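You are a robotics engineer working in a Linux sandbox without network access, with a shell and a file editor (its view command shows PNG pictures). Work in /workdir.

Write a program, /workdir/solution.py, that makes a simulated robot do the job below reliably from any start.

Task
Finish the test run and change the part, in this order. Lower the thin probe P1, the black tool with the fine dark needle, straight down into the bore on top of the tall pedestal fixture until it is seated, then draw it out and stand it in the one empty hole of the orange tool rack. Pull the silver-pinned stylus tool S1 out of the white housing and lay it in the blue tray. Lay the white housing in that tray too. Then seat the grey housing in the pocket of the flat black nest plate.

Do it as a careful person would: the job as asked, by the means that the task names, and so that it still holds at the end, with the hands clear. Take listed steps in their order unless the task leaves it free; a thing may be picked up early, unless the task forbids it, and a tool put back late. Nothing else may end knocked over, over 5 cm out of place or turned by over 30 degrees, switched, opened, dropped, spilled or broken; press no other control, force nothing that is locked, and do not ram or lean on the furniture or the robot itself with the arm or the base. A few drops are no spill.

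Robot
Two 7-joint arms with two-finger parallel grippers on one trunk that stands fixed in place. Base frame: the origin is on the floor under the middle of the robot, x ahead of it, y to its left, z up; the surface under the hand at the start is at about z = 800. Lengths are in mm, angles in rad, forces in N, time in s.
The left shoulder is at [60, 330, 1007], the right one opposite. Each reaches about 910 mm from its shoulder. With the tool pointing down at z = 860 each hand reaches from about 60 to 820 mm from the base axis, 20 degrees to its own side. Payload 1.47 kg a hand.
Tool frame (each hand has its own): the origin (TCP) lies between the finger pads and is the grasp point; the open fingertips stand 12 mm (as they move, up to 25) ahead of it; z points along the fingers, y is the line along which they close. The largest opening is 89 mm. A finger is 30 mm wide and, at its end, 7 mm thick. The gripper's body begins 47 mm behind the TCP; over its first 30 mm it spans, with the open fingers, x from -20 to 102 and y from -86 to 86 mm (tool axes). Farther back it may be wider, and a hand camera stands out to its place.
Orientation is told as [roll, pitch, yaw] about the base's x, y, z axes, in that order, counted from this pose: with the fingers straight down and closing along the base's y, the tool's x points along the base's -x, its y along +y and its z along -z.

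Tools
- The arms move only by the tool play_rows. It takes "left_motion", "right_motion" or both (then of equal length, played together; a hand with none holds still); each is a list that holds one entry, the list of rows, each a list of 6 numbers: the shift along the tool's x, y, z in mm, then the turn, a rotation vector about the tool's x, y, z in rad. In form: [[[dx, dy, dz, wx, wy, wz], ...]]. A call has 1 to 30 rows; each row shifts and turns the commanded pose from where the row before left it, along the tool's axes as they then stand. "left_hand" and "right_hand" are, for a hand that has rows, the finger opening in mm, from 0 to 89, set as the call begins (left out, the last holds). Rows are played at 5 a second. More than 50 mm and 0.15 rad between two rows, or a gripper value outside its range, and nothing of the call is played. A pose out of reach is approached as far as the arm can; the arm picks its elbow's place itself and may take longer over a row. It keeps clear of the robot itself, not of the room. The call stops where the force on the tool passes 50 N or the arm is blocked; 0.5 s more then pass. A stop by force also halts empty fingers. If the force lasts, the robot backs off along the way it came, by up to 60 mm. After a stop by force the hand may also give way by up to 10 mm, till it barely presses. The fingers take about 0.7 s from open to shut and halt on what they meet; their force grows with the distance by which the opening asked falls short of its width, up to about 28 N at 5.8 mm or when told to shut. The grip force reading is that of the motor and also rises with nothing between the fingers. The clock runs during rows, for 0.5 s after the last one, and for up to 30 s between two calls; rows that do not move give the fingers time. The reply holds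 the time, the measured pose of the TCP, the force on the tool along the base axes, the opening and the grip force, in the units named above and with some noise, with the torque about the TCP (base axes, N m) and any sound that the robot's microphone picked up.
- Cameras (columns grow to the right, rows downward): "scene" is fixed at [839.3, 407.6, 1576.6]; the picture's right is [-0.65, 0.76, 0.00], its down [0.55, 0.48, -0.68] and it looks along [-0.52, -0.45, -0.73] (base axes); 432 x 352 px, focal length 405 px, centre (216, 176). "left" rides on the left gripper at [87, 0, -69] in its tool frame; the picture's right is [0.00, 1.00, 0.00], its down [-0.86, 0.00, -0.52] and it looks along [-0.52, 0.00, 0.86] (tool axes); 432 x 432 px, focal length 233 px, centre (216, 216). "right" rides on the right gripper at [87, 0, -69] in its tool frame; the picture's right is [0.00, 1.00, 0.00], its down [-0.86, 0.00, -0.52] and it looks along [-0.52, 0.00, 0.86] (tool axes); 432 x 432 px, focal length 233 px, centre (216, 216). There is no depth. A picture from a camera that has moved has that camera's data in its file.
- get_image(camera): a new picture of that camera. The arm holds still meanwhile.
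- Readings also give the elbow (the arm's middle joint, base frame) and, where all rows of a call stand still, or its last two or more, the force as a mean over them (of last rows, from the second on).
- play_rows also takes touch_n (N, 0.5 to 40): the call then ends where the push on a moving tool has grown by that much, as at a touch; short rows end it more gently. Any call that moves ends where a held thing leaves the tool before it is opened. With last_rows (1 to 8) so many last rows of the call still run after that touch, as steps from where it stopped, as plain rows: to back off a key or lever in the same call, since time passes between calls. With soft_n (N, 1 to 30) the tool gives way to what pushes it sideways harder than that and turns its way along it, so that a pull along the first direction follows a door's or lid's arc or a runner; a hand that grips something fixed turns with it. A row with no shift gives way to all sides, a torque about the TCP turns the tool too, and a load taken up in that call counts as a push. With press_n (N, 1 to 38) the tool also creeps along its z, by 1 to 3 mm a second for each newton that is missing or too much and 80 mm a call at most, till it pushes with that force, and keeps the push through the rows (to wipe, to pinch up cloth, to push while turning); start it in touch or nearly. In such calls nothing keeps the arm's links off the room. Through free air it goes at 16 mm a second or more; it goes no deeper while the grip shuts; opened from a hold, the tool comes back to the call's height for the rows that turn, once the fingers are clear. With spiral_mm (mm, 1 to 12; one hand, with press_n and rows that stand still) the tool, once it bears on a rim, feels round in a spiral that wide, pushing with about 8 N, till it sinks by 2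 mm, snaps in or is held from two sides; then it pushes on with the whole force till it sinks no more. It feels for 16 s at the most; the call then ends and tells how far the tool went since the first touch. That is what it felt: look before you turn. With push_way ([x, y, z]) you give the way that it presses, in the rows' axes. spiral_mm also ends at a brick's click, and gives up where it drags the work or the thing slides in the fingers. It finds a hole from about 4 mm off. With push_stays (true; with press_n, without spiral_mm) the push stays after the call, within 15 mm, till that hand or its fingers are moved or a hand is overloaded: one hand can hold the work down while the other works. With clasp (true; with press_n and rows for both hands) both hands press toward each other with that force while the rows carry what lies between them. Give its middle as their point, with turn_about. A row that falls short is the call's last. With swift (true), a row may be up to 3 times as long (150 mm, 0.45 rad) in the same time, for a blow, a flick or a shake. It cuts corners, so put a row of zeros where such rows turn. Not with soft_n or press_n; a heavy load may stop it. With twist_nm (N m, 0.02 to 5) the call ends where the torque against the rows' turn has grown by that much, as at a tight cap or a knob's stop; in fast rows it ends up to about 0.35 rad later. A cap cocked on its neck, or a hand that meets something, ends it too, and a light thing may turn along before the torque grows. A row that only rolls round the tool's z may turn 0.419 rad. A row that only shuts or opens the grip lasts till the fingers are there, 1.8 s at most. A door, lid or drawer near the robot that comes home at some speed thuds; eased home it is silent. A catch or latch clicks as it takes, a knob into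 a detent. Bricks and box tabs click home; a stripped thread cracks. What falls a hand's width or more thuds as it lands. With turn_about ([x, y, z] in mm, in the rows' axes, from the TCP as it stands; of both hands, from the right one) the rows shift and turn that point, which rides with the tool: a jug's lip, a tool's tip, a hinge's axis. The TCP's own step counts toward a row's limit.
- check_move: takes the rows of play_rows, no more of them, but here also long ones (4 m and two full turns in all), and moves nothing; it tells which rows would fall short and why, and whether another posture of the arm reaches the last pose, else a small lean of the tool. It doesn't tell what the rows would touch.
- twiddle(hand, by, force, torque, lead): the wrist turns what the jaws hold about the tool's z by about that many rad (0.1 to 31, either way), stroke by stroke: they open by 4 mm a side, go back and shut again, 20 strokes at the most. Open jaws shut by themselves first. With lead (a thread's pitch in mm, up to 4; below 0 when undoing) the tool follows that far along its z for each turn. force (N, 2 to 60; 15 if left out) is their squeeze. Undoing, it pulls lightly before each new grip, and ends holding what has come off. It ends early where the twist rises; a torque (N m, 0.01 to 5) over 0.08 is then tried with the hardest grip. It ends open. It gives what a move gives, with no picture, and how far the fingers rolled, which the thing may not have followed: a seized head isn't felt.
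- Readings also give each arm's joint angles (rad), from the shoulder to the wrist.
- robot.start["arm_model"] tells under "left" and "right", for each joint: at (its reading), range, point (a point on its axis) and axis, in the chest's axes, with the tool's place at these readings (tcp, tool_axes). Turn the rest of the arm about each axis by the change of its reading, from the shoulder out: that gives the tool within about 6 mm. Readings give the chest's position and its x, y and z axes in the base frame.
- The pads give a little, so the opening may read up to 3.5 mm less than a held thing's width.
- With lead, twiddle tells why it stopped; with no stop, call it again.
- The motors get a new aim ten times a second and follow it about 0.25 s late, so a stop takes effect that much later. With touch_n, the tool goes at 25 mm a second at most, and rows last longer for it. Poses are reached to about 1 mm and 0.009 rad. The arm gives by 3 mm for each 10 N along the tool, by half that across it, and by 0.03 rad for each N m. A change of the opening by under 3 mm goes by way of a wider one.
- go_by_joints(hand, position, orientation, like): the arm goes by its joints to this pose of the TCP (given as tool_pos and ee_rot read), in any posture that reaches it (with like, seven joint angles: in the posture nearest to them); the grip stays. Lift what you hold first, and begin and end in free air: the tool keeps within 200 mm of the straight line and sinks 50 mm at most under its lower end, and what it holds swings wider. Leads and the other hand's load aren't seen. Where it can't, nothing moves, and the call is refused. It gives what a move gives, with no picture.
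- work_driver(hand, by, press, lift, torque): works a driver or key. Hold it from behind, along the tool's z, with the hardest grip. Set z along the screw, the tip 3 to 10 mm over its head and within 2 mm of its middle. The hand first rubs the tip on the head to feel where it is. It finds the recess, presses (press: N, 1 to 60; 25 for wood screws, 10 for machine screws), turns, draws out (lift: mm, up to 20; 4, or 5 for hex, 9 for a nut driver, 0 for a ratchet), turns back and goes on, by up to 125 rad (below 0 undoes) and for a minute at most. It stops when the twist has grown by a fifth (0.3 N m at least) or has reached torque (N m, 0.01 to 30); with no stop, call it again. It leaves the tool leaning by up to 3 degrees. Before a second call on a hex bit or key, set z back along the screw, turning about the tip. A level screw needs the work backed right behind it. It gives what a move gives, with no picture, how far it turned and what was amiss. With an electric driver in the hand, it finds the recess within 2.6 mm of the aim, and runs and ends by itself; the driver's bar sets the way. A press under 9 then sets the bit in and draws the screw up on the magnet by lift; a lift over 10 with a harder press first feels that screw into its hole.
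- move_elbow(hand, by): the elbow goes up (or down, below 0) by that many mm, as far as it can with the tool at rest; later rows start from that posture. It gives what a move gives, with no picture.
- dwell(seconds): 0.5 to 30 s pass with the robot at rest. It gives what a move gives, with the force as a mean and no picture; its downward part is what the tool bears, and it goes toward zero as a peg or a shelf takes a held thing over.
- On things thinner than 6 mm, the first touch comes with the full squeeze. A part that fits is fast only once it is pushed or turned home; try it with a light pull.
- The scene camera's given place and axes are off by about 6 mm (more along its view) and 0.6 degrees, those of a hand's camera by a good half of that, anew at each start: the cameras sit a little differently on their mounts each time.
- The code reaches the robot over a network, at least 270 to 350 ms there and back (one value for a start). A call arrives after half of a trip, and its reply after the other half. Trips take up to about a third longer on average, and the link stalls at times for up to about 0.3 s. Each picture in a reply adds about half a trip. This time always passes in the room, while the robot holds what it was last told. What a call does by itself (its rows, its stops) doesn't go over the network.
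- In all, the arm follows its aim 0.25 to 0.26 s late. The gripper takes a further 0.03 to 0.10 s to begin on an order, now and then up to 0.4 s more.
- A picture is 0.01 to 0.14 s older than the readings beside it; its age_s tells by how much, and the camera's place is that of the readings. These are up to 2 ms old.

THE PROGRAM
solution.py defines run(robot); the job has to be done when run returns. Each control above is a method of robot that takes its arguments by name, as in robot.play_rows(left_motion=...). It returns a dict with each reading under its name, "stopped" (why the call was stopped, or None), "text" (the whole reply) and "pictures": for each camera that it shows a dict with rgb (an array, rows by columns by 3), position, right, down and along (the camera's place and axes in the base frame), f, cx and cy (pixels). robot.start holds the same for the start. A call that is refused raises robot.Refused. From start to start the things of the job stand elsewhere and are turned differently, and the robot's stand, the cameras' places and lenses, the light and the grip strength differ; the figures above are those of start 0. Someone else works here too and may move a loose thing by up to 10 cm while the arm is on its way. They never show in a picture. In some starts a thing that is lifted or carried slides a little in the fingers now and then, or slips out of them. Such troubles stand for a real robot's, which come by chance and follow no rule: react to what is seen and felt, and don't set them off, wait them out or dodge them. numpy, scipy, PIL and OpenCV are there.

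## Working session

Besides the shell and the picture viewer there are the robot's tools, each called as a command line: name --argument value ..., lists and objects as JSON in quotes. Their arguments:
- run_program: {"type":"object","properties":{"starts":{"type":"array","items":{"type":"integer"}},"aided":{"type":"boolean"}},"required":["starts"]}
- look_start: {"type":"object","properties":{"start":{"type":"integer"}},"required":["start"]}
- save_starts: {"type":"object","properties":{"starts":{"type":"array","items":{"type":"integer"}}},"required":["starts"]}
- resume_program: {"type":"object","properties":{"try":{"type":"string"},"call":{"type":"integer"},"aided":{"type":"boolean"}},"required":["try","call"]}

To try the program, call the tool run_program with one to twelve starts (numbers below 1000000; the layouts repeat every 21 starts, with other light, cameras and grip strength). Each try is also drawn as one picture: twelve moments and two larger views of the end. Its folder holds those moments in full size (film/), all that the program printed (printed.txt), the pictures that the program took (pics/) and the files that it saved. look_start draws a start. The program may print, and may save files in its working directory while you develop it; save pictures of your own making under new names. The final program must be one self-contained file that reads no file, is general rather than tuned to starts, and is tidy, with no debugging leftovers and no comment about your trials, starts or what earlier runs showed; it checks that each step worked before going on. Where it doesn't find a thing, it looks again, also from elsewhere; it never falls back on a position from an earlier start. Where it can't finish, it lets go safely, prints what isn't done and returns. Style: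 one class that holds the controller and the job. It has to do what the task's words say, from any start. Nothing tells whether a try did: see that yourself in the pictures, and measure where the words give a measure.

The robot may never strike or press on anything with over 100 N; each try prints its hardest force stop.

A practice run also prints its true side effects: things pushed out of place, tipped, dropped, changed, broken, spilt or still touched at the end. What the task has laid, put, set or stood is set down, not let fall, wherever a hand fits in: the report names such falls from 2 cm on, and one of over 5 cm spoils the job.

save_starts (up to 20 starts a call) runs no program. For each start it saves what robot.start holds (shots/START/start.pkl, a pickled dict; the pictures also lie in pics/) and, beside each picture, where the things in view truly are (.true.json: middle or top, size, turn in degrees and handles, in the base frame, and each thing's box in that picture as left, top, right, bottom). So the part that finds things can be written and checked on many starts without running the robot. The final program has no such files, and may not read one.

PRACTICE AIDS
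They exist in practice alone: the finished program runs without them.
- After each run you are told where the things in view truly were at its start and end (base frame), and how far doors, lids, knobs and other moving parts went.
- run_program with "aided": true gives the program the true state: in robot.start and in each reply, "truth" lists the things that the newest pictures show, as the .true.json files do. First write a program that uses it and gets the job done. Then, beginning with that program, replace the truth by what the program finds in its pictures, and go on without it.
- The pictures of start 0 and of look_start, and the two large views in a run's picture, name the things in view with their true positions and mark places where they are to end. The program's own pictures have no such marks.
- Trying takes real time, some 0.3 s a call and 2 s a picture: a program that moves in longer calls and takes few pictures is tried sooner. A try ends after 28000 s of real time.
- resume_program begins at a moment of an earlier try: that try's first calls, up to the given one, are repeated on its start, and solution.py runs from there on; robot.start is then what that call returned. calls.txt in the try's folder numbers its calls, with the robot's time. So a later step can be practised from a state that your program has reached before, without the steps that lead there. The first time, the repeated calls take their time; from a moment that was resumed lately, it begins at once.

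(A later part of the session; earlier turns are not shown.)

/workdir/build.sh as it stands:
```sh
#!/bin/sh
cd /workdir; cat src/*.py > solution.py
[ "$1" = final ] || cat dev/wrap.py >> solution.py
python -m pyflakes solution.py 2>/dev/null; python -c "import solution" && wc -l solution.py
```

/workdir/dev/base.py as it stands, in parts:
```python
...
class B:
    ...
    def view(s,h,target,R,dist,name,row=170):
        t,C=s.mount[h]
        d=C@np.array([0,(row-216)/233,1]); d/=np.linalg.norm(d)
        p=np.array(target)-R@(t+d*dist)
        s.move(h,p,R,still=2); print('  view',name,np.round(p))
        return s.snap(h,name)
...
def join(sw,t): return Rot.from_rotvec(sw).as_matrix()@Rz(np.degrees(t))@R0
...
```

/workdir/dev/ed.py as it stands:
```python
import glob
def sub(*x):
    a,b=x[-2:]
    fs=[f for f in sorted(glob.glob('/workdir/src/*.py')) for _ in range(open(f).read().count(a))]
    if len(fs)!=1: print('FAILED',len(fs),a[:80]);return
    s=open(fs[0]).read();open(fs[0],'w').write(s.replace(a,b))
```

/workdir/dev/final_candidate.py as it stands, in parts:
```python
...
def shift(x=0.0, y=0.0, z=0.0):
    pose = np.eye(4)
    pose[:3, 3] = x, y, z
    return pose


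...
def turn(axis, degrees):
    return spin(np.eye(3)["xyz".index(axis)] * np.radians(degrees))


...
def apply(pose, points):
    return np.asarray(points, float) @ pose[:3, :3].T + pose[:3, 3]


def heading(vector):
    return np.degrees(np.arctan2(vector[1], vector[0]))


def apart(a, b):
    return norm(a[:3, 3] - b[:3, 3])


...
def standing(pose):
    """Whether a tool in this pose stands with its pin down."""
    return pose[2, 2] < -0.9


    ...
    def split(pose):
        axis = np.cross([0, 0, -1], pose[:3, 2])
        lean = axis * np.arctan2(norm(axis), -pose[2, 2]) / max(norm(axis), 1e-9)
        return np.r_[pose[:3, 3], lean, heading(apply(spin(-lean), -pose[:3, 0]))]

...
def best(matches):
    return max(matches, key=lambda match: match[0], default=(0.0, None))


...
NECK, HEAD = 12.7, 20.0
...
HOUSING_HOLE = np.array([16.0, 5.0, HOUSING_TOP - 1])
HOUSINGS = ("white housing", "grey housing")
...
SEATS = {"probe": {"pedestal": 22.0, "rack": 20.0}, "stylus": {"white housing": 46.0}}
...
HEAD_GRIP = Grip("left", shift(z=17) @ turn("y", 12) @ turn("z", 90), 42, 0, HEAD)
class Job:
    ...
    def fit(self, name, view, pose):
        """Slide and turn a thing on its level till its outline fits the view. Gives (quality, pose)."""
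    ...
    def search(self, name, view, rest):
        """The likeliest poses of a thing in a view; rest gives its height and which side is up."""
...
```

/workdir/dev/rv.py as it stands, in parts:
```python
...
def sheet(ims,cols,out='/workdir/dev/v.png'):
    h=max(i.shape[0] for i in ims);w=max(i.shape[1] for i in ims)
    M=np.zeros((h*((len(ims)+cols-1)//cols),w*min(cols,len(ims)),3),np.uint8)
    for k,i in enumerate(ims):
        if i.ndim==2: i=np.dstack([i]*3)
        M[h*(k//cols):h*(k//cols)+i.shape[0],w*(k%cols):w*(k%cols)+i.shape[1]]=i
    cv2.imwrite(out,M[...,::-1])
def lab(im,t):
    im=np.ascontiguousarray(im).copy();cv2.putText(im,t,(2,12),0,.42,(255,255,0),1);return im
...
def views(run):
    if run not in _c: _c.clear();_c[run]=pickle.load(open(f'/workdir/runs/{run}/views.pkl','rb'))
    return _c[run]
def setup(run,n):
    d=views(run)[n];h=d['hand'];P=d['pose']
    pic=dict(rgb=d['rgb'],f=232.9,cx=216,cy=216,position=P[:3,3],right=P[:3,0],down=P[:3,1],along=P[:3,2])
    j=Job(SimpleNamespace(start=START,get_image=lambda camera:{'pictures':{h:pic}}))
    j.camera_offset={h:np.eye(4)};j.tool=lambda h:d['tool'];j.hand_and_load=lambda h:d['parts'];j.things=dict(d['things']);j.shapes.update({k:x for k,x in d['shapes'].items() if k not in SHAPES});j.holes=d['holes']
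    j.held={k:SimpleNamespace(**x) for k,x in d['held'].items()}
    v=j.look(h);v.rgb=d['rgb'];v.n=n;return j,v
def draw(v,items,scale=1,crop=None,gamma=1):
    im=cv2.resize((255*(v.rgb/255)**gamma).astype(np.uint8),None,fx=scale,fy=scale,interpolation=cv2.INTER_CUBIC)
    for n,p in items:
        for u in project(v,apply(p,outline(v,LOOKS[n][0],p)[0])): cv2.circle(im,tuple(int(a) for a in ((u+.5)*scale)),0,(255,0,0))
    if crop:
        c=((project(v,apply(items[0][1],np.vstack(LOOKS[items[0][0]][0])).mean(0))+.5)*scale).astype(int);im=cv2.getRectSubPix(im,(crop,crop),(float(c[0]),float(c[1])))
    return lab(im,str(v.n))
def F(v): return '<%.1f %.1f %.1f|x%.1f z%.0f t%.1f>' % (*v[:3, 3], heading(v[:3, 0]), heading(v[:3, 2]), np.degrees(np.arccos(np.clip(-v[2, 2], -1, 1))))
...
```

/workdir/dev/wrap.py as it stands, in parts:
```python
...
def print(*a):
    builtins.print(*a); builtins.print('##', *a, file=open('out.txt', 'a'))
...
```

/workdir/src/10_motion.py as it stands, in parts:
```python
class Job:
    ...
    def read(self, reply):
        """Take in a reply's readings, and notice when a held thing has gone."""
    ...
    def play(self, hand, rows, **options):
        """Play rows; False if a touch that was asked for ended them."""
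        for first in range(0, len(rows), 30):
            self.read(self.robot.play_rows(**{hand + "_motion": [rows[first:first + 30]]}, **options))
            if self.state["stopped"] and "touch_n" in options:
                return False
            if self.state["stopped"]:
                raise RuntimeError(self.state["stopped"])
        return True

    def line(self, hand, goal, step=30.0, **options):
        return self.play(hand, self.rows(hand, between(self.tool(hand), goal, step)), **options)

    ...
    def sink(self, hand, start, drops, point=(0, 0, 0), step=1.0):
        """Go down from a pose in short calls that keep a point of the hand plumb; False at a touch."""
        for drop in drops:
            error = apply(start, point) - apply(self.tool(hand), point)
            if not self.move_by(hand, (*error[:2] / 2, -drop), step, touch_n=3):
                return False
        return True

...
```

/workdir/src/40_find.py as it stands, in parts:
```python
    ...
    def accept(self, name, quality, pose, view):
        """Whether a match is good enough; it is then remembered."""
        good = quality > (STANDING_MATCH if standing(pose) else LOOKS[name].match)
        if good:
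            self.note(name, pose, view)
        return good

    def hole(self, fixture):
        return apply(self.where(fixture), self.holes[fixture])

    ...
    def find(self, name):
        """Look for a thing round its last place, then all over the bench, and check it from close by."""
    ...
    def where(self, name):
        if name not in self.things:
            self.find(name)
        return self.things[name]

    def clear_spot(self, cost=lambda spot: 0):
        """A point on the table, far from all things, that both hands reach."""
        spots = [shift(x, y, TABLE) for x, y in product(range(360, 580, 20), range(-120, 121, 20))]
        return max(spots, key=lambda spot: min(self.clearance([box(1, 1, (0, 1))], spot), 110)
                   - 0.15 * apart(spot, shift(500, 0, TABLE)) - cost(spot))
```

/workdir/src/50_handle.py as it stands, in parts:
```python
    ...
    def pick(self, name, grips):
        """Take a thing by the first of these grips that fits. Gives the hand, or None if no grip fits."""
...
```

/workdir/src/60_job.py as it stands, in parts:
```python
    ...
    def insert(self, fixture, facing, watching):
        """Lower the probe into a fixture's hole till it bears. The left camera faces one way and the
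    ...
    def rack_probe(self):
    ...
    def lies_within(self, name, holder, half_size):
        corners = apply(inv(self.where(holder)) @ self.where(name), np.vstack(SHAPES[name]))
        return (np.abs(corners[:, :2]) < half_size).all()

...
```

View /workdir/runs/037_start112/film.png

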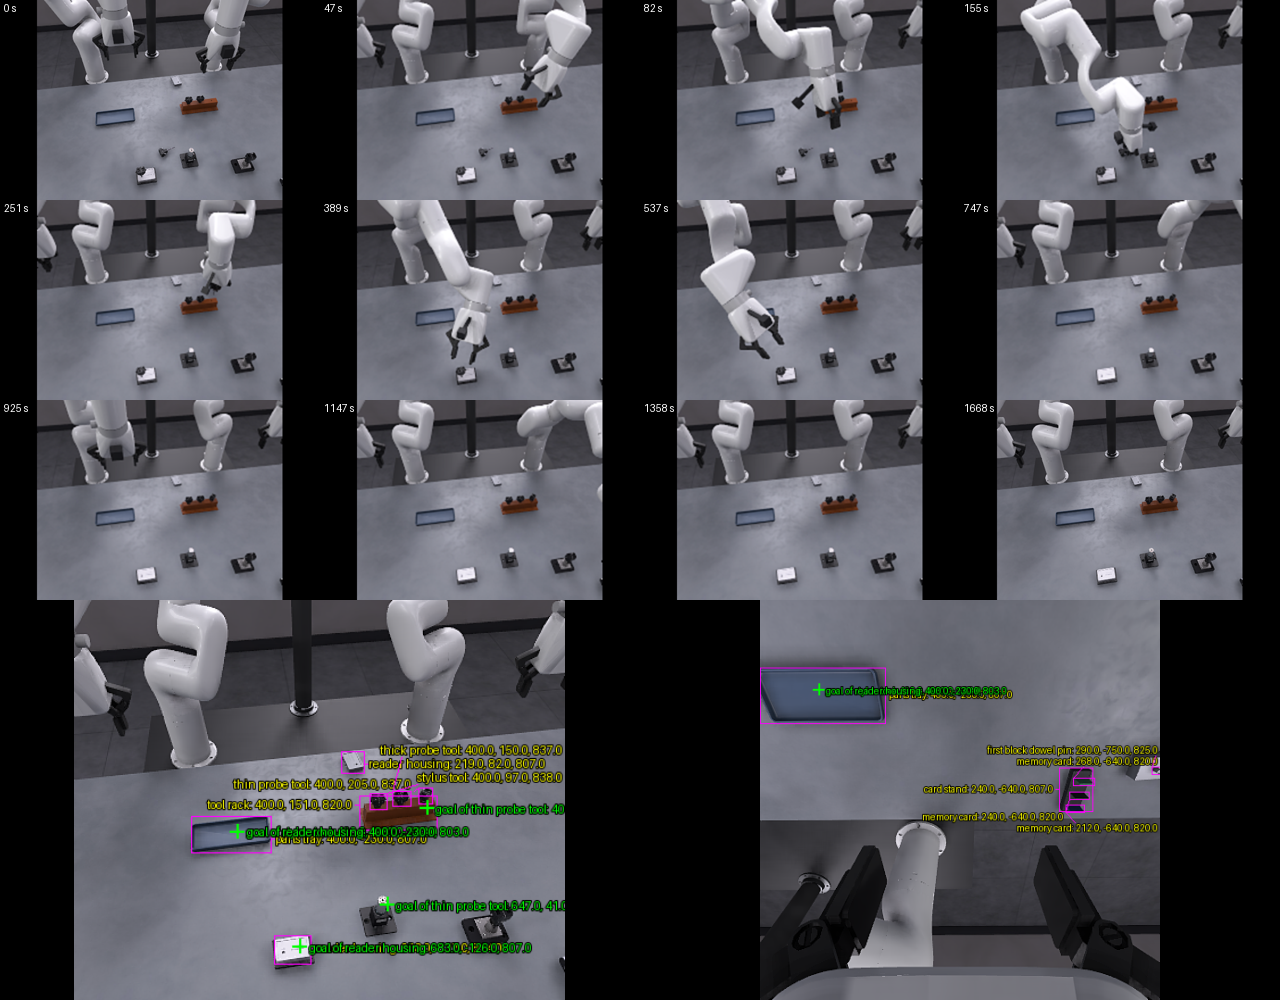

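```bash
cd /workdir && ls runs/037_start112 runs/037_start112/pics | head -30; ls runs/037_start112/pics/*.png | wc -l; ls runs/037_start113/pics/*.png | wc -l; cat dev/rv.py; grep -n get_image runs/037_start112/calls.txt | awk '{printf "%s@%s ", $1, $2}' | sed -E 's/[0-9]+://g' | cut -c1-900
```

```text
runs/037_start112:
calls.txt
film
film.png
pics
printed.txt
solution.py

runs/037_start112/pics:
000_left.json
000_left.png
000_right.json
000_right.png
000_scene.json
000_scene.png
006_right.json
006_right.png
010_right.json
010_right.png
016_left.json
016_left.png
021_left.json
021_left.png
025_left.json
025_left.png
030_left.json
030_left.png
035_left.json
035_left.png
040_left.json
158
114
import sys,glob,pickle,time,os
sys.path.insert(0,'/workdir/dev')
exec(''.join(open(f).read() for f in sorted(glob.glob('/workdir/src/*.py'))))
np.set_printoptions(suppress=True,precision=2,linewidth=220)
def sheet(ims,cols,out='/workdir/dev/v.png'):
    h=max(i.shape[0] for i in ims);w=max(i.shape[1] for i in ims)
    M=np.zeros((h*((len(ims)+cols-1)//cols),w*min(cols,len(ims)),3),np.uint8)
    for k,i in enumerate(ims):
        if i.ndim==2: i=np.dstack([i]*3)
        M[h*(k//cols):h*(k//cols)+i.shape[0],w*(k%cols):w*(k%cols)+i.shape[1]]=i
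    cv2.imwrite(out,M[...,::-1])
def lab(im,t):
    im=np.ascontiguousarray(im).copy();cv2.putText(im,t,(2,12),0,.42,(255,255,0),1);return im
START=pickle.load(open('/workdir/shots/0/start.pkl','rb'))
_c={}
def views(run):
    if run not in _c: _c.clear();_c[run]=pickle.load(open(f'/workdir/runs/{run}/views.pkl','rb'))
    return _c[run]
def setup(run,n):
    d=views(run)[n];h=d['hand'];P=d['pose']
    pic=dict(rgb=d['rgb'],f=232.9,cx=216,cy=216,position=P[:3,3],right=P[:3,0],down=P[:3,1],along=P[:3,2])
    j=Job(SimpleNamespace(start=START,get_image=lambda camera:{'pictures':{h:pic}}))
    j.camera_offset={h:np.eye(4)};j.tool=lambda h:d['tool'];j.hand_and_load=lambda h:d['parts'];j.things=dict(d['things']);j.shapes.update({k:x for k,x in d['shapes'].items() if k not in SHAPES});j.holes=d['holes']
    j.held={k:SimpleNamespace(**x) for k,x in d['held'].items()}
    v=j.look(h);v.rgb=d['rgb'];v.n=n;return j,v
def draw(v,items,scale=1,crop=None,gamma=1):
    im=cv2.resize((255*(v.rgb/255)**gamma).astype(np.uint8),None,fx=scale,fy=scale,interpolation=cv2.INTER_CUBIC)
    for n,p in items:
        for u in project(v,apply(p,outline(v,LOOKS[n][0],p)[0])): cv2.circle(im,tuple(int(a) for a in ((u+.5)*scale)),0,(255,0,0))
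    if crop:
        c=((project(v,apply(items[0][1],np.vstack(LOOKS[items[0][0]][0])).mean(0))+.5)*scale).astype(int);im=cv2.getRectSubPix(im,(crop,crop),(float(c[0]),float(c[1])))
    return lab(im,str(v.n))
def F(v): return '<%.1f %.1f %.1f|x%.1f z%.0f t%.1f>' % (*v[:3, 3], heading(v[:3, 0]), heading(v[:3, 2]), np.degrees(np.arccos(np.clip(-v[2, 2], -1, 1))))
if __name__=='__main__':
    sheet([lab(views(a.split(':')[0])[int(n)]['rgb'],a.split(':')[0]+' '+n) for a in sys.argv[1:] for n in a.split(':')[1].split(',')],4)
5@8.4 8@14.8 13@23.8 16@30.3 19@36.4 23@43.3 27@48.7 31@54.8 35@60.8 39@66.2 45@77.5 49@84.5 53@89.9 57@96.0 61@102.0 65@107.3 69@117.5 74@146.5 104@202.3 108@208.0 109@208.5 111@211.9 112@212.5 133@252.6 136@260.4 137@260.9 139@264.3 140@264.9 158@294.8 166@308.8 171@317.4 192@347.4 197@355.9 216@389.2 221@397.7 226@407.2 231@416.3 248@442.4 253@451.5 272@485.7 277@494.0 282@503.1 287@511.5 292@521.0 298@530.5 303@539.8 309@548.9 326@589.3 331@597.5 337@605.7 352@633.0 357@641.6 361@645.9 365@651.8 371@667.4 374@673.9 379@682.9 382@689.4 388@710.3 391@716.6 397@728.0 400@734.3 403@748.8 407@761.1 411@765.4 415@771.2 420@784.8 423@791.3 428@800.3 431@806.8 434@820.5 441@840.7 444@846.9 450@858.1 453@864.4 456@879.3 460@890.5 464@902.8 468@907.0 472@912.8 477@926.7 480@933.2 485@942.0 488@948.5 494@969.2 497@975.5 503@986.9 506@993.2 509@1007.8 513@1019.2 517@1031.8 521@1036.2 525@1042.0 
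```

```bash
cd /workdir && cat > dev/pv.py <<'E'
from rv import *
run=sys.argv[1]; fs=sorted(glob.glob(f'/workdir/runs/{run}/pics/*.png'))[3:]
sheet([lab(cv2.resize(cv2.imread(fs[int(n)])[...,::-1],None,fx=.72,fy=.72,interpolation=cv2.INTER_AREA),n+' '+os.path.basename(fs[int(n)])) for n in sys.argv[2].split(',')],4)
E
python dev/pv.py 037_start112 30,31,32,33,36,37,38,39; ./build.sh
```

```text
1311 solution.py
```

View /workdir/dev/v.png

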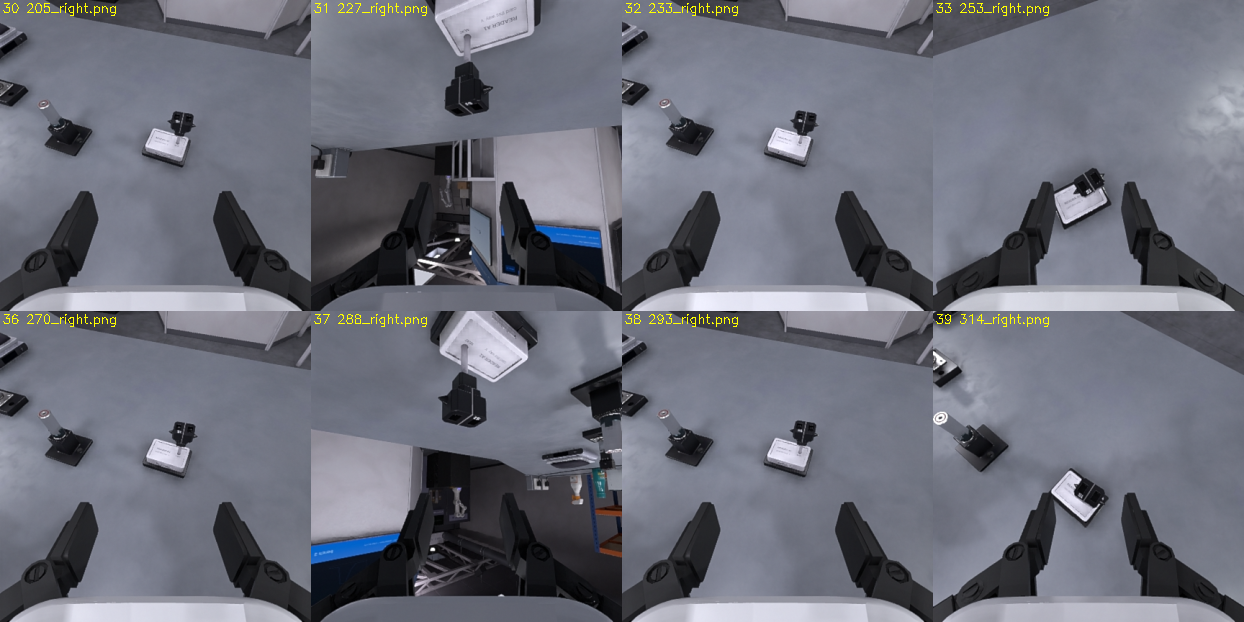

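run_program --starts '[112,113]' --aided true

```text
start 112: the program ran to its end; ended at 557 s after 309 calls; force stops 0; side effects: none; picture: runs/038_start112/film.png
truly, at the start (base frame, mm): thin probe tool middle [597.0, -33.0, 810.0], turned -164.0 degrees; pedestal fixture bore top [647.0, 41.0, 850.0], turned -90.0 degrees; left tool rack hole top [400.0, 204.0, 804.0], turned -90.0 degrees; stylus tool middle [689.0, -144.0, 843.0], turned -84.0 degrees; blue parts tray top [400.0, -230.0, 803.0], turned -90.0 degrees; reader housing middle [684.0, -127.0, 814.0], turned -90.0 degrees; reader housing middle [219.0, 82.0, 807.0], turned 8.0 degrees; nest plate pocket top [684.0, -127.0, 807.0], turned -90.0 degrees; thick probe tool middle [400.0, 149.0, 837.0], turned -90.0 degrees; stylus tool middle [400.0, 96.0, 838.0], turned -90.0 degrees; tool rack middle [400.0, 150.0, 820.0], turned -90.0 degrees; parts tray middle [400.0, -230.0, 807.0], turned -90.0 degrees; key tool middle [700.0, 244.0, 850.0], turned -90.0 degrees; pedestal fixture middle [647.0, 41.0, 841.0], turned -90.0 degrees; rotary fixture middle [700.0, 234.0, 820.0], turned -90.0 degrees; nest plate middle [684.0, -127.0, 805.0], turned -90.0 degrees
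truly, at the end (base frame, mm): thin probe tool middle [400.0, 204.0, 837.0], turned -44.0 degrees; pedestal fixture bore top [646.0, 41.0, 850.0], turned -90.0 degrees; left tool rack hole top [400.0, 204.0, 804.0], turned -90.0 degrees; stylus tool middle [399.0, -271.0, 814.0], turned 178.0 degrees; blue parts tray top [400.0, -230.0, 803.0], turned -90.0 degrees; reader housing middle [400.0, -193.0, 811.0], turned -90.0 degrees; reader housing middle [683.0, -128.0, 814.0], turned 90.0 degrees; nest plate pocket top [683.0, -127.0, 807.0], turned -90.0 degrees; memory card middle [268.0, -640.0, 820.0], turned -90.0 degrees; parts tray middle [400.0, -230.0, 807.0], turned -90.0 degrees; memory card middle [240.0, -640.0, 820.0], turned -90.0 degrees; memory card middle [212.0, -640.0, 820.0], turned -90.0 degrees; card stand middle [240.0, -640.0, 807.0], turned -90.0 degrees; thick probe tool middle [400.0, 149.0, 837.0], turned -90.0 degrees; hex peg middle [410.0, 715.0, 834.0], turned -90.0 degrees; check weight middle [260.0, 710.0, 835.0], turned -90.0 degrees
truly, parts that move: slotted core turns from 0 (shut) to 90 (open) degrees: 0 at the start, 0 to 0 on the way, 0 at the end; scale power key slides from 0 (shut) to 1 (open) mm: -0 at the start, -0 to -0 on the way, -0 at the end
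While seating the grey housing in the nest plate: the grey housing is not in the right hand
The job is done.

start 113: the program ran to its end; ended at 582 s after 325 calls; force stops 0; side effects: none; picture: runs/038_start113/film.png
truly, at the start (base frame, mm): thin probe tool middle [597.0, 67.0, 810.0], turned -164.0 degrees; pedestal fixture bore top [647.0, 141.0, 850.0], turned -90.0 degrees; left tool rack hole top [400.0, 304.0, 804.0], turned -90.0 degrees; stylus tool middle [689.0, -44.0, 843.0], turned -84.0 degrees; blue parts tray top [400.0, -130.0, 803.0], turned -90.0 degrees; reader housing middle [684.0, -28.0, 814.0], turned -90.0 degrees; reader housing middle [421.0, 61.0, 807.0], turned -154.0 degrees; nest plate pocket top [684.0, -28.0, 807.0], turned -90.0 degrees; stylus tool middle [400.0, 196.0, 838.0], turned -90.0 degrees; thick probe tool middle [400.0, 249.0, 837.0], turned -90.0 degrees; tool rack middle [400.0, 250.0, 820.0], turned -90.0 degrees; parts tray middle [400.0, -130.0, 807.0], turned -90.0 degrees; pedestal fixture middle [647.0, 141.0, 841.0], turned -90.0 degrees; key tool middle [700.0, 344.0, 850.0], turned -90.0 degrees; rotary fixture middle [700.0, 334.0, 820.0], turned -90.0 degrees; nest plate middle [684.0, -28.0, 805.0], turned -90.0 degrees
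truly, at the end (base frame, mm): thin probe tool middle [400.0, 304.0, 837.0], turned -45.0 degrees; pedestal fixture bore top [646.0, 142.0, 850.0], turned -90.0 degrees; left tool rack hole top [400.0, 304.0, 804.0], turned -90.0 degrees; stylus tool middle [400.0, -175.0, 814.0], turned -179.0 degrees; blue parts tray top [400.0, -130.0, 803.0], turned -90.0 degrees; reader housing middle [401.0, -92.0, 811.0], turned -90.0 degrees; reader housing middle [683.0, -27.0, 814.0], turned -90.0 degrees; nest plate pocket top [684.0, -28.0, 807.0], turned -90.0 degrees; memory card middle [268.0, -540.0, 820.0], turned -90.0 degrees; thick probe tool middle [400.0, 249.0, 837.0], turned -90.0 degrees; memory card middle [240.0, -540.0, 820.0], turned -90.0 degrees; memory card middle [212.0, -540.0, 820.0], turned -90.0 degrees; card stand middle [240.0, -540.0, 807.0], turned -90.0 degrees; tool rack middle [400.0, 250.0, 820.0], turned -90.0 degrees; stylus tool middle [400.0, 196.0, 838.0], turned -90.0 degrees; first block dowel pin middle [290.0, -650.0, 825.0], slid to 0.0 (shut 0.0, open 12.0)
truly, parts that move: slotted core turns from 0 (shut) to 90 (open) degrees: 0 at the start, 0 to 0 on the way, 0 at the end; scale power key slides from 0 (shut) to 1 (open) mm: -0 at the start, -0 to -0 on the way, -0 at the end; first block dowel pin slides from 0 (shut) to 12 (open) mm: 0 at the start, 0 to 0 on the way, 0 at the end
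While laying the white housing in the tray: the white housing slipped out of the fingers
While seating the grey housing in the nest plate: the grey housing slipped out of the fingers
The job is done.
```

```bash
cd /workdir && sed -n '166,222p' runs/037_start112/calls.txt | sed 's/play_rows/p/; s/ s / /' | tr '\n' ';'; echo; grep -h "close_on(stylus" runs/03[0-8]_*/out.txt | grep "t50\|t49" | sed -E 's/.*x([-0-9.]+) z[-0-9]+ t(49|50)[^>]*>\) -> None w ([0-9.]+) f ([0-9.]+).*/\1:\3:\4/' | tr '\n' ' '; echo; grep -h "! close_on the stylus" runs/0[23]*/out.txt | sort | uniq -c; grep -h -B3 -A1 "close_on(stylus" runs/038_start112/out.txt | cut -c1-170; python dev/pv.py 037_start112 16,28,29,30,34,35,40,41,42,43,44,45
```

```text
166 308.8 get_image;167 310.6 p;168 312.4 p;169 315.3 go_by_joints;170 317.1 p;171 317.4 get_image;172 319.8 p;173 321.4 p;174 324.5 go_by_joints;175 326.3 p;176 327.8 p;177 330.0 p;178 331.2 p;179 333.1 p;180 334.9 p;181 336.0 p;182 337.0 p;183 338.1 p;184 339.1 p;185 340.2 p;186 341.4 p;187 342.6 p;188 344.4 p;189 344.7 check_move;190 345.8 p;191 347.1 p;192 347.4 get_image;193 349.2 p;194 350.9 p;195 353.8 go_by_joints;196 355.6 p;197 355.9 get_image;198 358.2 p;199 360.0 p;200 362.9 go_by_joints;201 364.8 p;202 366.0 p;203 368.3 p;204 369.5 p;205 371.4 p;206 373.2 p;207 374.3 p;208 375.3 p;209 376.4 p;210 377.6 p;211 378.9 p;212 380.6 p;213 382.3 p;214 387.0 go_by_joints;215 388.8 p;216 389.2 get_image;217 390.9 p;218 392.6 p;219 395.5 go_by_joints;220 397.4 p;221 397.7 get_image;222 400.0 p;
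-173.4:39.3:6.9 -174.1:39.1:8.5 -173.6:39.3:7.8 -173.7:38.9:7.3 -173.9:39.2:7.7 -174.0:39.4:5.4 -174.0:39.0:6.6 -174.5:39.3:6.7 -173.2:39.0:5.0 -174.1:39.3:6.1 -174.4:39.2:6.0 -174.3:39.2:6.7 -174.7:39.4:4.4 -173.8:39.0:5.2 -173.6:39.1:4.9 -174.0:39.4:6.7 -174.6:39.3:5.3 -174.3:38.9:6.8 -174.6:39.3:4.8 -174.3:39.1:6.8 -174.5:39.2:7.1 -174.2:39.3:4.7 -173.7:39.2:6.0 -173.8:39.4:6.0 -174.1:39.3:4.9 -174.6:39.2:6.4 -175.0:39.5:7.1 -174.4:39.3:6.7 -174.3:39.3:4.6 -174.1:39.1:8.0 -174.1:39.4:7.9 -175.0:39.3:5.8 -173.9:39.3:7.7 -173.8:39.3:6.4 -173.4:39.2:6.5 -174.5:39.2:6.2 -174.3:39.1:5.2 -174.7:39.4:4.5 -173.7:39.3:4.8 -173.4:39.2:4.4 -173.9:39.0:6.7 -176.9:39.4:7.8 -173.8:39.4:6.6 
      1    ! close_on the stylus is not in the left hand w 53.1 36.4
      1    ! close_on the stylus is not in the right hand w 15.7 42.5
      2    ! close_on the stylus is not in the right hand w 16.0 42.5
      2    ! close_on the stylus is not in the right hand w 17.5 42.4
      1    ! close_on the stylus is not in the right hand w 17.7 42.4
   306 confirm(stylus view29) -> True 0.78 <692.3 -142.5 866.5|x-177.0 z3 t0.0>
   315 sink -> True err [-0.   0.7  2.4] F [-0.1, 0.3, -0.7] low 826.62
   318 settle -> True err [-0.2 -0.6  0.2] 0.1 F [-0.1, 0.1, 0.0]
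   319 close_on(stylus right <678.3 -143.7 870.2|x-176.9 z3 t50.0>) -> None w 39.4 f 7.8 G <-6.2 0.0 13.1|x0.0 z-0 t130.0>
  322 pick -> right 
```

View /workdir/dev/v.png

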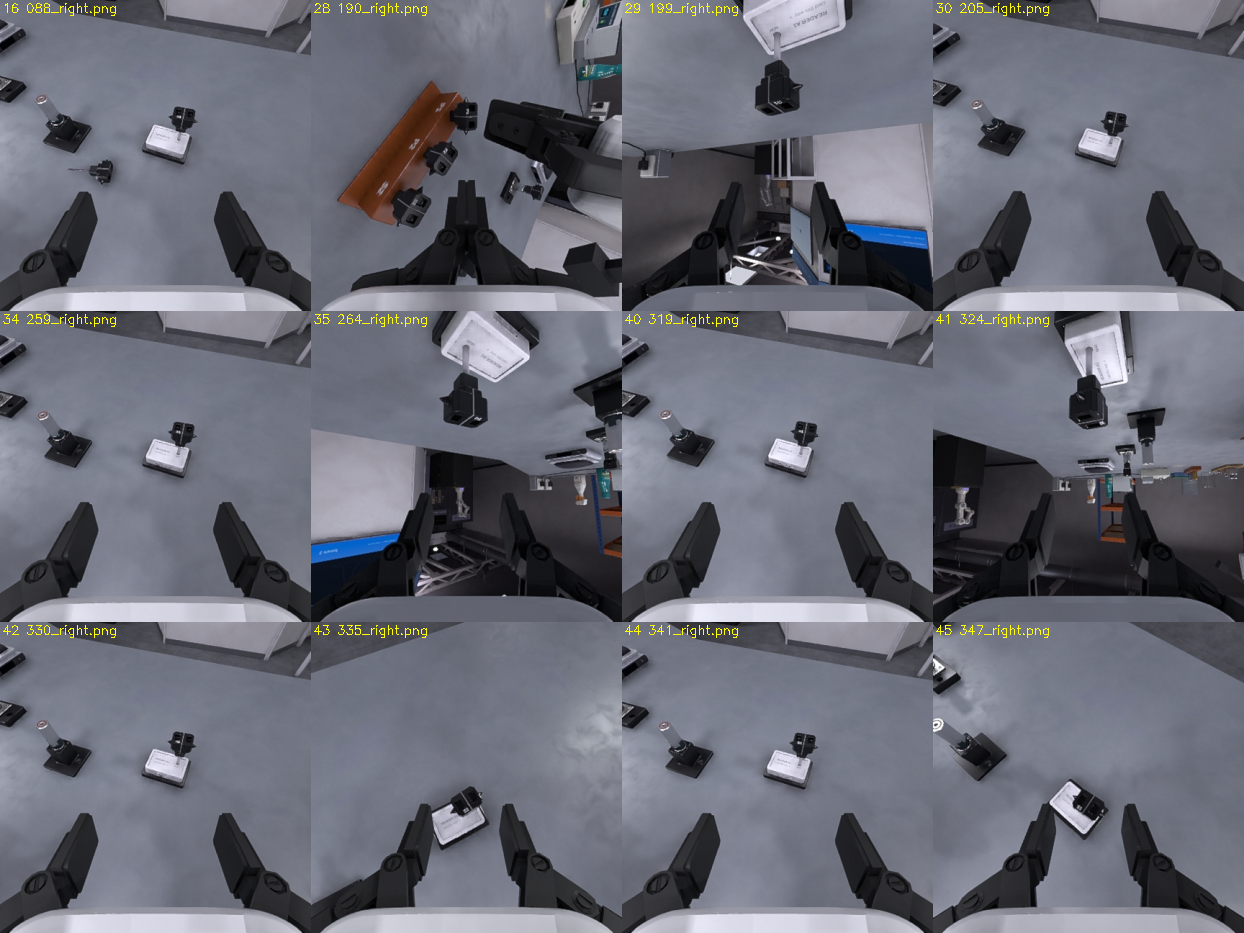

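```bash
cd /workdir && cat > dev/t15.py <<'E'
from rv import *
import re
ims=[]
for run in ['038_start112']+[os.path.basename(p) for p in sorted(glob.glob('/workdir/runs/035_*'))]:
    txt=open(f'/workdir/runs/{run}/out.txt').read()
    n=int(re.search(r'stands_in\(stylus white housing view(\d+)',txt)[1]); m=int(re.search(r'pick\(stylus\)\n.*confirm\(stylus view(\d+)',txt)[1])
    out=[]
    for k in (n,m):
        j,v=setup(run,k); P=views(run)[m]['things']['stylus']; r=[]
        for yaw in range(-48,61,18):
            q,p=j.fit('stylus',v,shift(*P[:3,3])@turn('z',yaw)@turn('y',180)); r.append((round(q,2),round(heading(-p[:3,0])),p))
        u=[]
        for x in sorted(r,key=lambda x:-x[0]):
            if all(abs(x[1]-y[1])>3 for y in u): u.append(x)
        out.append(' '.join('%.2f@%d'%x[:2] for x in u[:3]))
        if run=='038_start112': ims+= [draw(v,[('stylus',x[2])],5 if k==n else 3,300,0.6) for x in u[:2]]
    print(run,' | '.join(out))
sheet(ims,4)
E
python dev/t15.py
```

```text
038_start112 1.00@5 0.92@41 0.89@-17 | 0.79@3 0.78@14 0.77@-35
035_start100 0.99@5 0.89@-24 0.89@41 | 0.97@6 0.75@-35 0.74@62
035_start101 0.96@6 0.86@-21 0.84@44 | 0.98@6 0.77@-38 0.76@47
035_start102 0.97@6 0.84@-13 0.76@49 | 0.97@5 0.75@-35 0.74@-31
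035_start103 0.97@6 0.87@12 0.85@-25 | 0.98@6 0.71@-35 0.69@63
035_start104 0.98@6 0.89@38 0.88@-24 | 0.96@6 0.77@-34 0.75@-39
035_start105 0.96@5 0.86@-22 0.85@-48 | 0.98@6 0.72@-31 0.69@41
035_start106 0.96@7 0.88@-18 0.87@40 | 0.98@6 0.72@-31 0.69@41
035_start107 1.00@6 0.92@-25 0.90@-13 | 0.97@6 0.77@-34 0.77@47
035_start108 0.98@7 0.88@-26 0.80@35 | 0.98@5 0.72@-30 0.72@45
035_start109 0.96@6 0.85@23 0.85@29 | 0.97@6 0.74@-35 0.74@-30
035_start110 1.00@4 0.84@-24 0.82@34 | 0.90@5 0.73@18 0.69@-30
035_start111 0.96@7 0.83@28 0.82@-21 | 0.98@6 0.70@-29 0.65@45
```

View /workdir/dev/v.png

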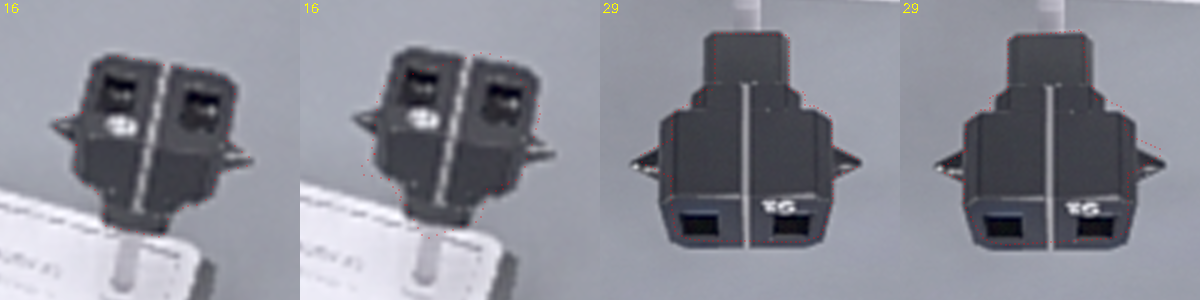

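```bash
cd /workdir && grep -hE "calibrate|stands_in\(stylus|candidates\(white" runs/038_start112/out.txt | cut -c1-170 | head -4; grep -h "calibrate(right" runs/035*/out.txt | cut -c1-120 | sed 's/.*-> //' | tr '\n' ' '; grep -h "stands_in(stylus" runs/035*/out.txt | sed 's/.*-> //' | tr '\n' ' '; cat runs/037_start112/pics/088_right.json | tr -d '\n ' | cut -c1-400; echo; cat > dev/t16.py <<'E'
from rv import *
import json
def load(j,f):
    d=json.load(open(f[:-3]+'json')); return d
run='037_start112'; fs=sorted(glob.glob(f'/workdir/runs/{run}/pics/*.png'))[3:]
j,v=setup('038_start112',16)
print(F(j.things['white housing']),[apply(j.things['white housing']@turn('z',e),HOUSING_HOLE) for e in (0,180)])
for n in (16,30):
    views('038_start112')[16]['rgb']=cv2.imread(fs[n])[...,::-1]
    j,v=setup('038_start112',16)
    for e in (0,180):
      seat=j.things['white housing']@turn('z',e)@shift(*HOUSING_HOLE)@shift(z=46)
      r=[j.fit('stylus',v,seat@turn('z',y)@turn('y',180)) for y in range(0,180,18)]
      print(n,e,['%.2f@%d d%.1f'%(q,heading(-p[:3,0]),apart(p,seat)) for q,p in r if q>.75])
E
python dev/t16.py
```

```text
  66 calibrate(left) -> <-1.2 -0.4 -4.1|x-0.1 z-89 t179.8> 
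  107 calibrate(right) -> <0.1 -4.2 -10.3|x0.1 z-146 t179.9> 
  107 candidates(white housing [view0 view1]) -> [[1.00 <686.0 -127.3 800.0|x90.0 z0 t180.0> view0] [1.00 <215.3 83.2 800.0|x7.4 z0 t180.0> view0]] 
  118 stands_in(stylus white housing view16) -> True 1.00 <690.2 -143.5 866.5|x-174.6 z5 t0.0>
<-0.1 3.2 1.7|x-0.0 z117 t179.9>  <0.6 -2.7 -9.6|x-0.1 z178 t179.8>  <1.1 -1.0 -1.4|x0.3 z-1 t179.4>  <0.4 -1.6 -1.5|x0.4 z45 t179.8>  <1.3 -2.5 -4.6|x-0.1 z164 t179.7>  <0.2 1.6 -0.5|x0.0 z23 t179.6>  <2.4 5.0 -0.9|x0.3 z-144 t179.7>  <3.6 -1.4 -1.6|x-0.4 z-91 t179.5>  <-0.9 2.0 -5.4|x-0.1 z171 t179.7>  <-3.5 0.3 1.1|x-0.3 z91 t179.7>  <-0.3 0.6 -6.2|x-0.0 z-60 t179.7>  <-4.7 -1.4 4.9|x-0.1 z59 t179.7>  True 0.98 <689.2 -143.9 866.5|x-173.7 z6 t0.0> True 0.96 <689.6 -93.9 866.5|x-174.3 z6 t0.0> True 0.97 <688.8 -44.8 866.5|x-174.2 z6 t0.0> True 0.97 <739.3 -144.3 866.5|x-174.0 z6 t0.0> True 0.97 <689.2 -144.3 866.5|x-174.0 z6 t0.0> True 0.97 <689.0 -93.8 866.5|x-174.0 z6 t0.0> True 0.97 <740.7 -93.7 866.5|x-173.4 z7 t0.0> True 1.00 <739.2 -43.7 866.5|x-173.8 z6 t0.0> True 0.97 <739.1 -93.3 866.5|x-174.6 z5 t0.0> True 0.94 <688.8 -144.1 866.5|x-175.3 z5 t0.0> True 1.00 <738.7 -143.9 866.5|x-174.5 z5 t0.0> True 0.95 <689.0 -94.0 866.5|x-174.4 z6 t0.0> {"position":[534.2,-161.7,1026.4],"right":[0.339,-0.9408,-0.0003],"down":[-0.816,-0.2939,-0.498],"along":[0.4684,0.169,-0.8672],"f":232.9,"cx":216.0,"cy":216.0,"age_s":0.035}

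<680.4 -127.5 807.0|x90.1 z0 t180.0> [array([ 675.42, -111.52,  820.5 ]), array([ 685.47, -143.5 ,  820.5 ])]
16 0 []
16 180 ['0.82@-109 d7.8', '0.83@-59 d7.3', '0.80@-59 d7.2', '0.91@-26 d7.8', '0.89@-23 d7.9', '1.00@5 d9.5', '1.00@5 d9.5', '0.90@40 d8.6', '0.91@41 d8.4', '0.78@55 d9.2']
30 0 []
30 180 ['0.85@-111 d2.6', '0.85@-59 d1.8', '0.83@-44 d1.9', '0.81@-26 d0.1', '0.81@-26 d0.1', '0.97@5 d1.5', '0.97@6 d1.4', '0.84@51 d2.6', '0.81@50 d2.7', '0.86@41 d1.6']
```

```bash
cd /workdir && python - <<'E'
import sys; sys.path.insert(0,'dev')
from ed import sub
sub('''        matches = []
        for end, yaw in product((0, 180) if fixture in HOUSINGS else (0,), range(0, 180, 18)):
            seat = self.things[fixture] @ turn("z", end) @ shift(*self.holes[fixture]) @ shift(z=SEATS[name][fixture])
            quality, pose = self.fit(name, view, seat @ turn("z", yaw) @ turn("y", 180))
            matches.append((quality * (apart(pose, seat) < 7), pose))
        return self.accept(name, *best(matches), view)
''','''        def best_turn(places):
            return best(self.fit(name, view, place @ turn("z", yaw)) for place in places for yaw in range(0, 180, 18))

        seat = shift(*self.holes[fixture]) @ shift(z=SEATS[name][fixture]) @ turn("y", 180)
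        seats = [self.things[fixture] @ turn("z", end) @ seat for end in ((0, 180) if fixture in HOUSINGS else (0,))]
        quality, pose = best_turn([best_turn(seats)[1]])
        return min(apart(pose, seat) for seat in seats) < 12 and self.accept(name, quality, pose, view)
''')
E
grep get_image runs/037_start113/calls.txt | awk '{printf "%d:%s@%d ", NR-1, $1, $2}' | cut -c200-900; python dev/pv.py 037_start113 28,30,31,32,33,34,35,36,37,38,39,40
```

```text
:111@216 23:136@262 24:139@268 25:146@288 26:163@316 27:166@321 28:171@331 29:204@387 30:208@394 31:209@394 32:211@398 33:212@398 34:226@425 35:245@472 36:249@483 37:266@524 38:270@535 39:287@575 40:291@586 41:308@626 42:312@637 43:329@677 44:333@688 45:350@728 46:354@739 47:371@779 48:375@790 49:392@831 50:396@842 51:413@882 52:418@893 53:435@933 54:440@945 55:457@985 56:462@997 57:480@1037 58:484@1043 59:502@1081 60:506@1089 61:509@1094 62:513@1099 63:517@1104 64:520@1110 65:537@1152 66:542@1161 67:545@1166 68:549@1171 69:566@1209 70:571@1218 71:588@1257 72:593@1266 73:596@1270 74:600@1275 75:617@1313 76:622@1322 77:625@1327 78:629@1332 79:648@1376 80:652@1380 81:669@1420 82:673@1424 83:690
```

View /workdir/dev/v.png

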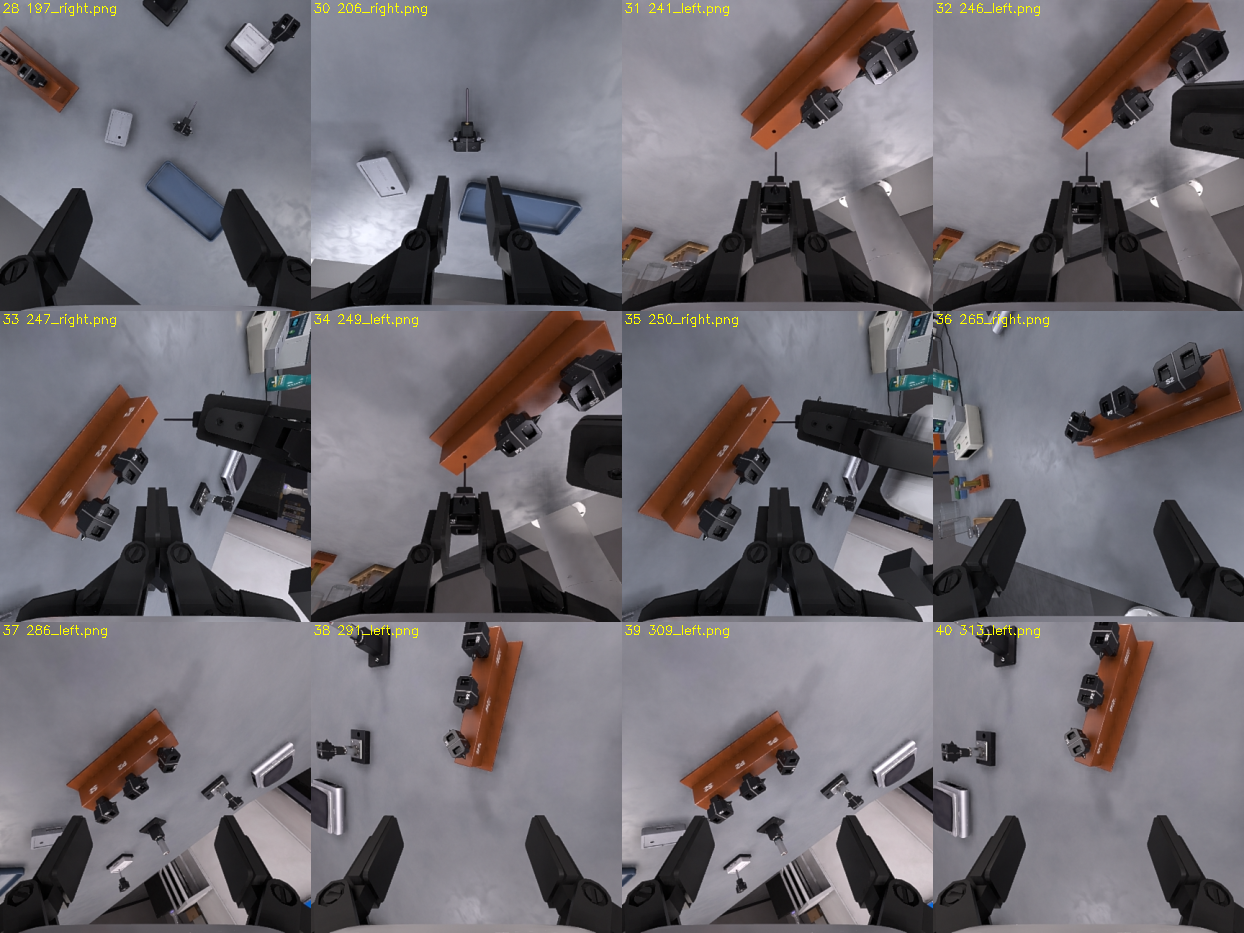

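```bash
cd /workdir && python - <<'E'
import sys; sys.path.insert(0,'dev')
from ed import sub
sub('''        if self.line(hand, shift(z=14) @ goal, 5, touch_n=4) and self.sink(hand, goal, (5, 4, 8, 7)):
            raise RuntimeError(f"the {name} is not felt")
''','''        if not self.line(hand, shift(z=18) @ goal, 5, touch_n=4) or self.sink(hand, goal, (9, 4, 8, 7)):
            raise RuntimeError(f"the {name} is not felt at its height")
''')
sub('''        pose, spot, self.misses = self.where(name), self.clear_spot(), 0
''','''        pose, spot, self.misses = self.where(name), self.clear_spot(), 0
        if standing(pose):
            self.failed_poses = []
            self.find(name)
            raise RuntimeError(f"no grip holds the standing {name}")
''')
sub('''        if not self.held and standing(self.where("probe")):
            self.pick("probe", [HEAD_GRIP._replace(grasp=HEAD_GRIP.grasp @ turn("z", face)) for face in (0, 180)])
        if "left" not in self.held:
''','''        self.take_standing_probe()
        if "left" not in self.held:
''')
sub('''    def hold_probe(self):
''','''    def take_standing_probe(self):
        if not self.held and standing(self.where("probe")):
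            self.pick("probe", [HEAD_GRIP._replace(grasp=HEAD_GRIP.grasp @ turn("z", face), opening=opening)
                                for opening, face in product((HEAD_GRIP.opening, HEAD + 11), (0, 180))])

    def hold_probe(self):
''')
sub('''    def rack_probe(self):
''','''    def rack_probe(self):
        """Stand the probe in the empty hole. If it has slid in by itself, it is set anew where a grip fits."""
        self.take_standing_probe()
        if not self.held and standing(self.where("probe")) and self.lies_within("probe", "rack", (85, 30)):
            return
''')
E
python dev/pv.py 037_start112 45,46,47,48; sed -n '309,338p' runs/037_start112/calls.txt | sed 's/play_rows/p/; s/ s / /' | tr '\n' ';'
```

```text
309 548.9 get_image;310 552.4 p;311 554.2 p;312 558.2 go_by_joints;313 559.9 p;314 561.1 p;315 563.1 p;316 565.2 p;317 567.0 p;318 569.8 p;319 576.7 p;320 578.3 p;321 579.5 p;322 581.2 p;323 582.9 p;324 587.0 go_by_joints;325 588.9 p;326 589.3 get_image;327 591.7 p;328 593.4 p;329 595.1 go_by_joints;330 597.2 p;331 597.5 get_image;332 598.8 p;333 600.3 p;334 602.0 p;335 603.5 go_by_joints;336 605.4 p;337 605.7 get_image;338 608.0 p;
```

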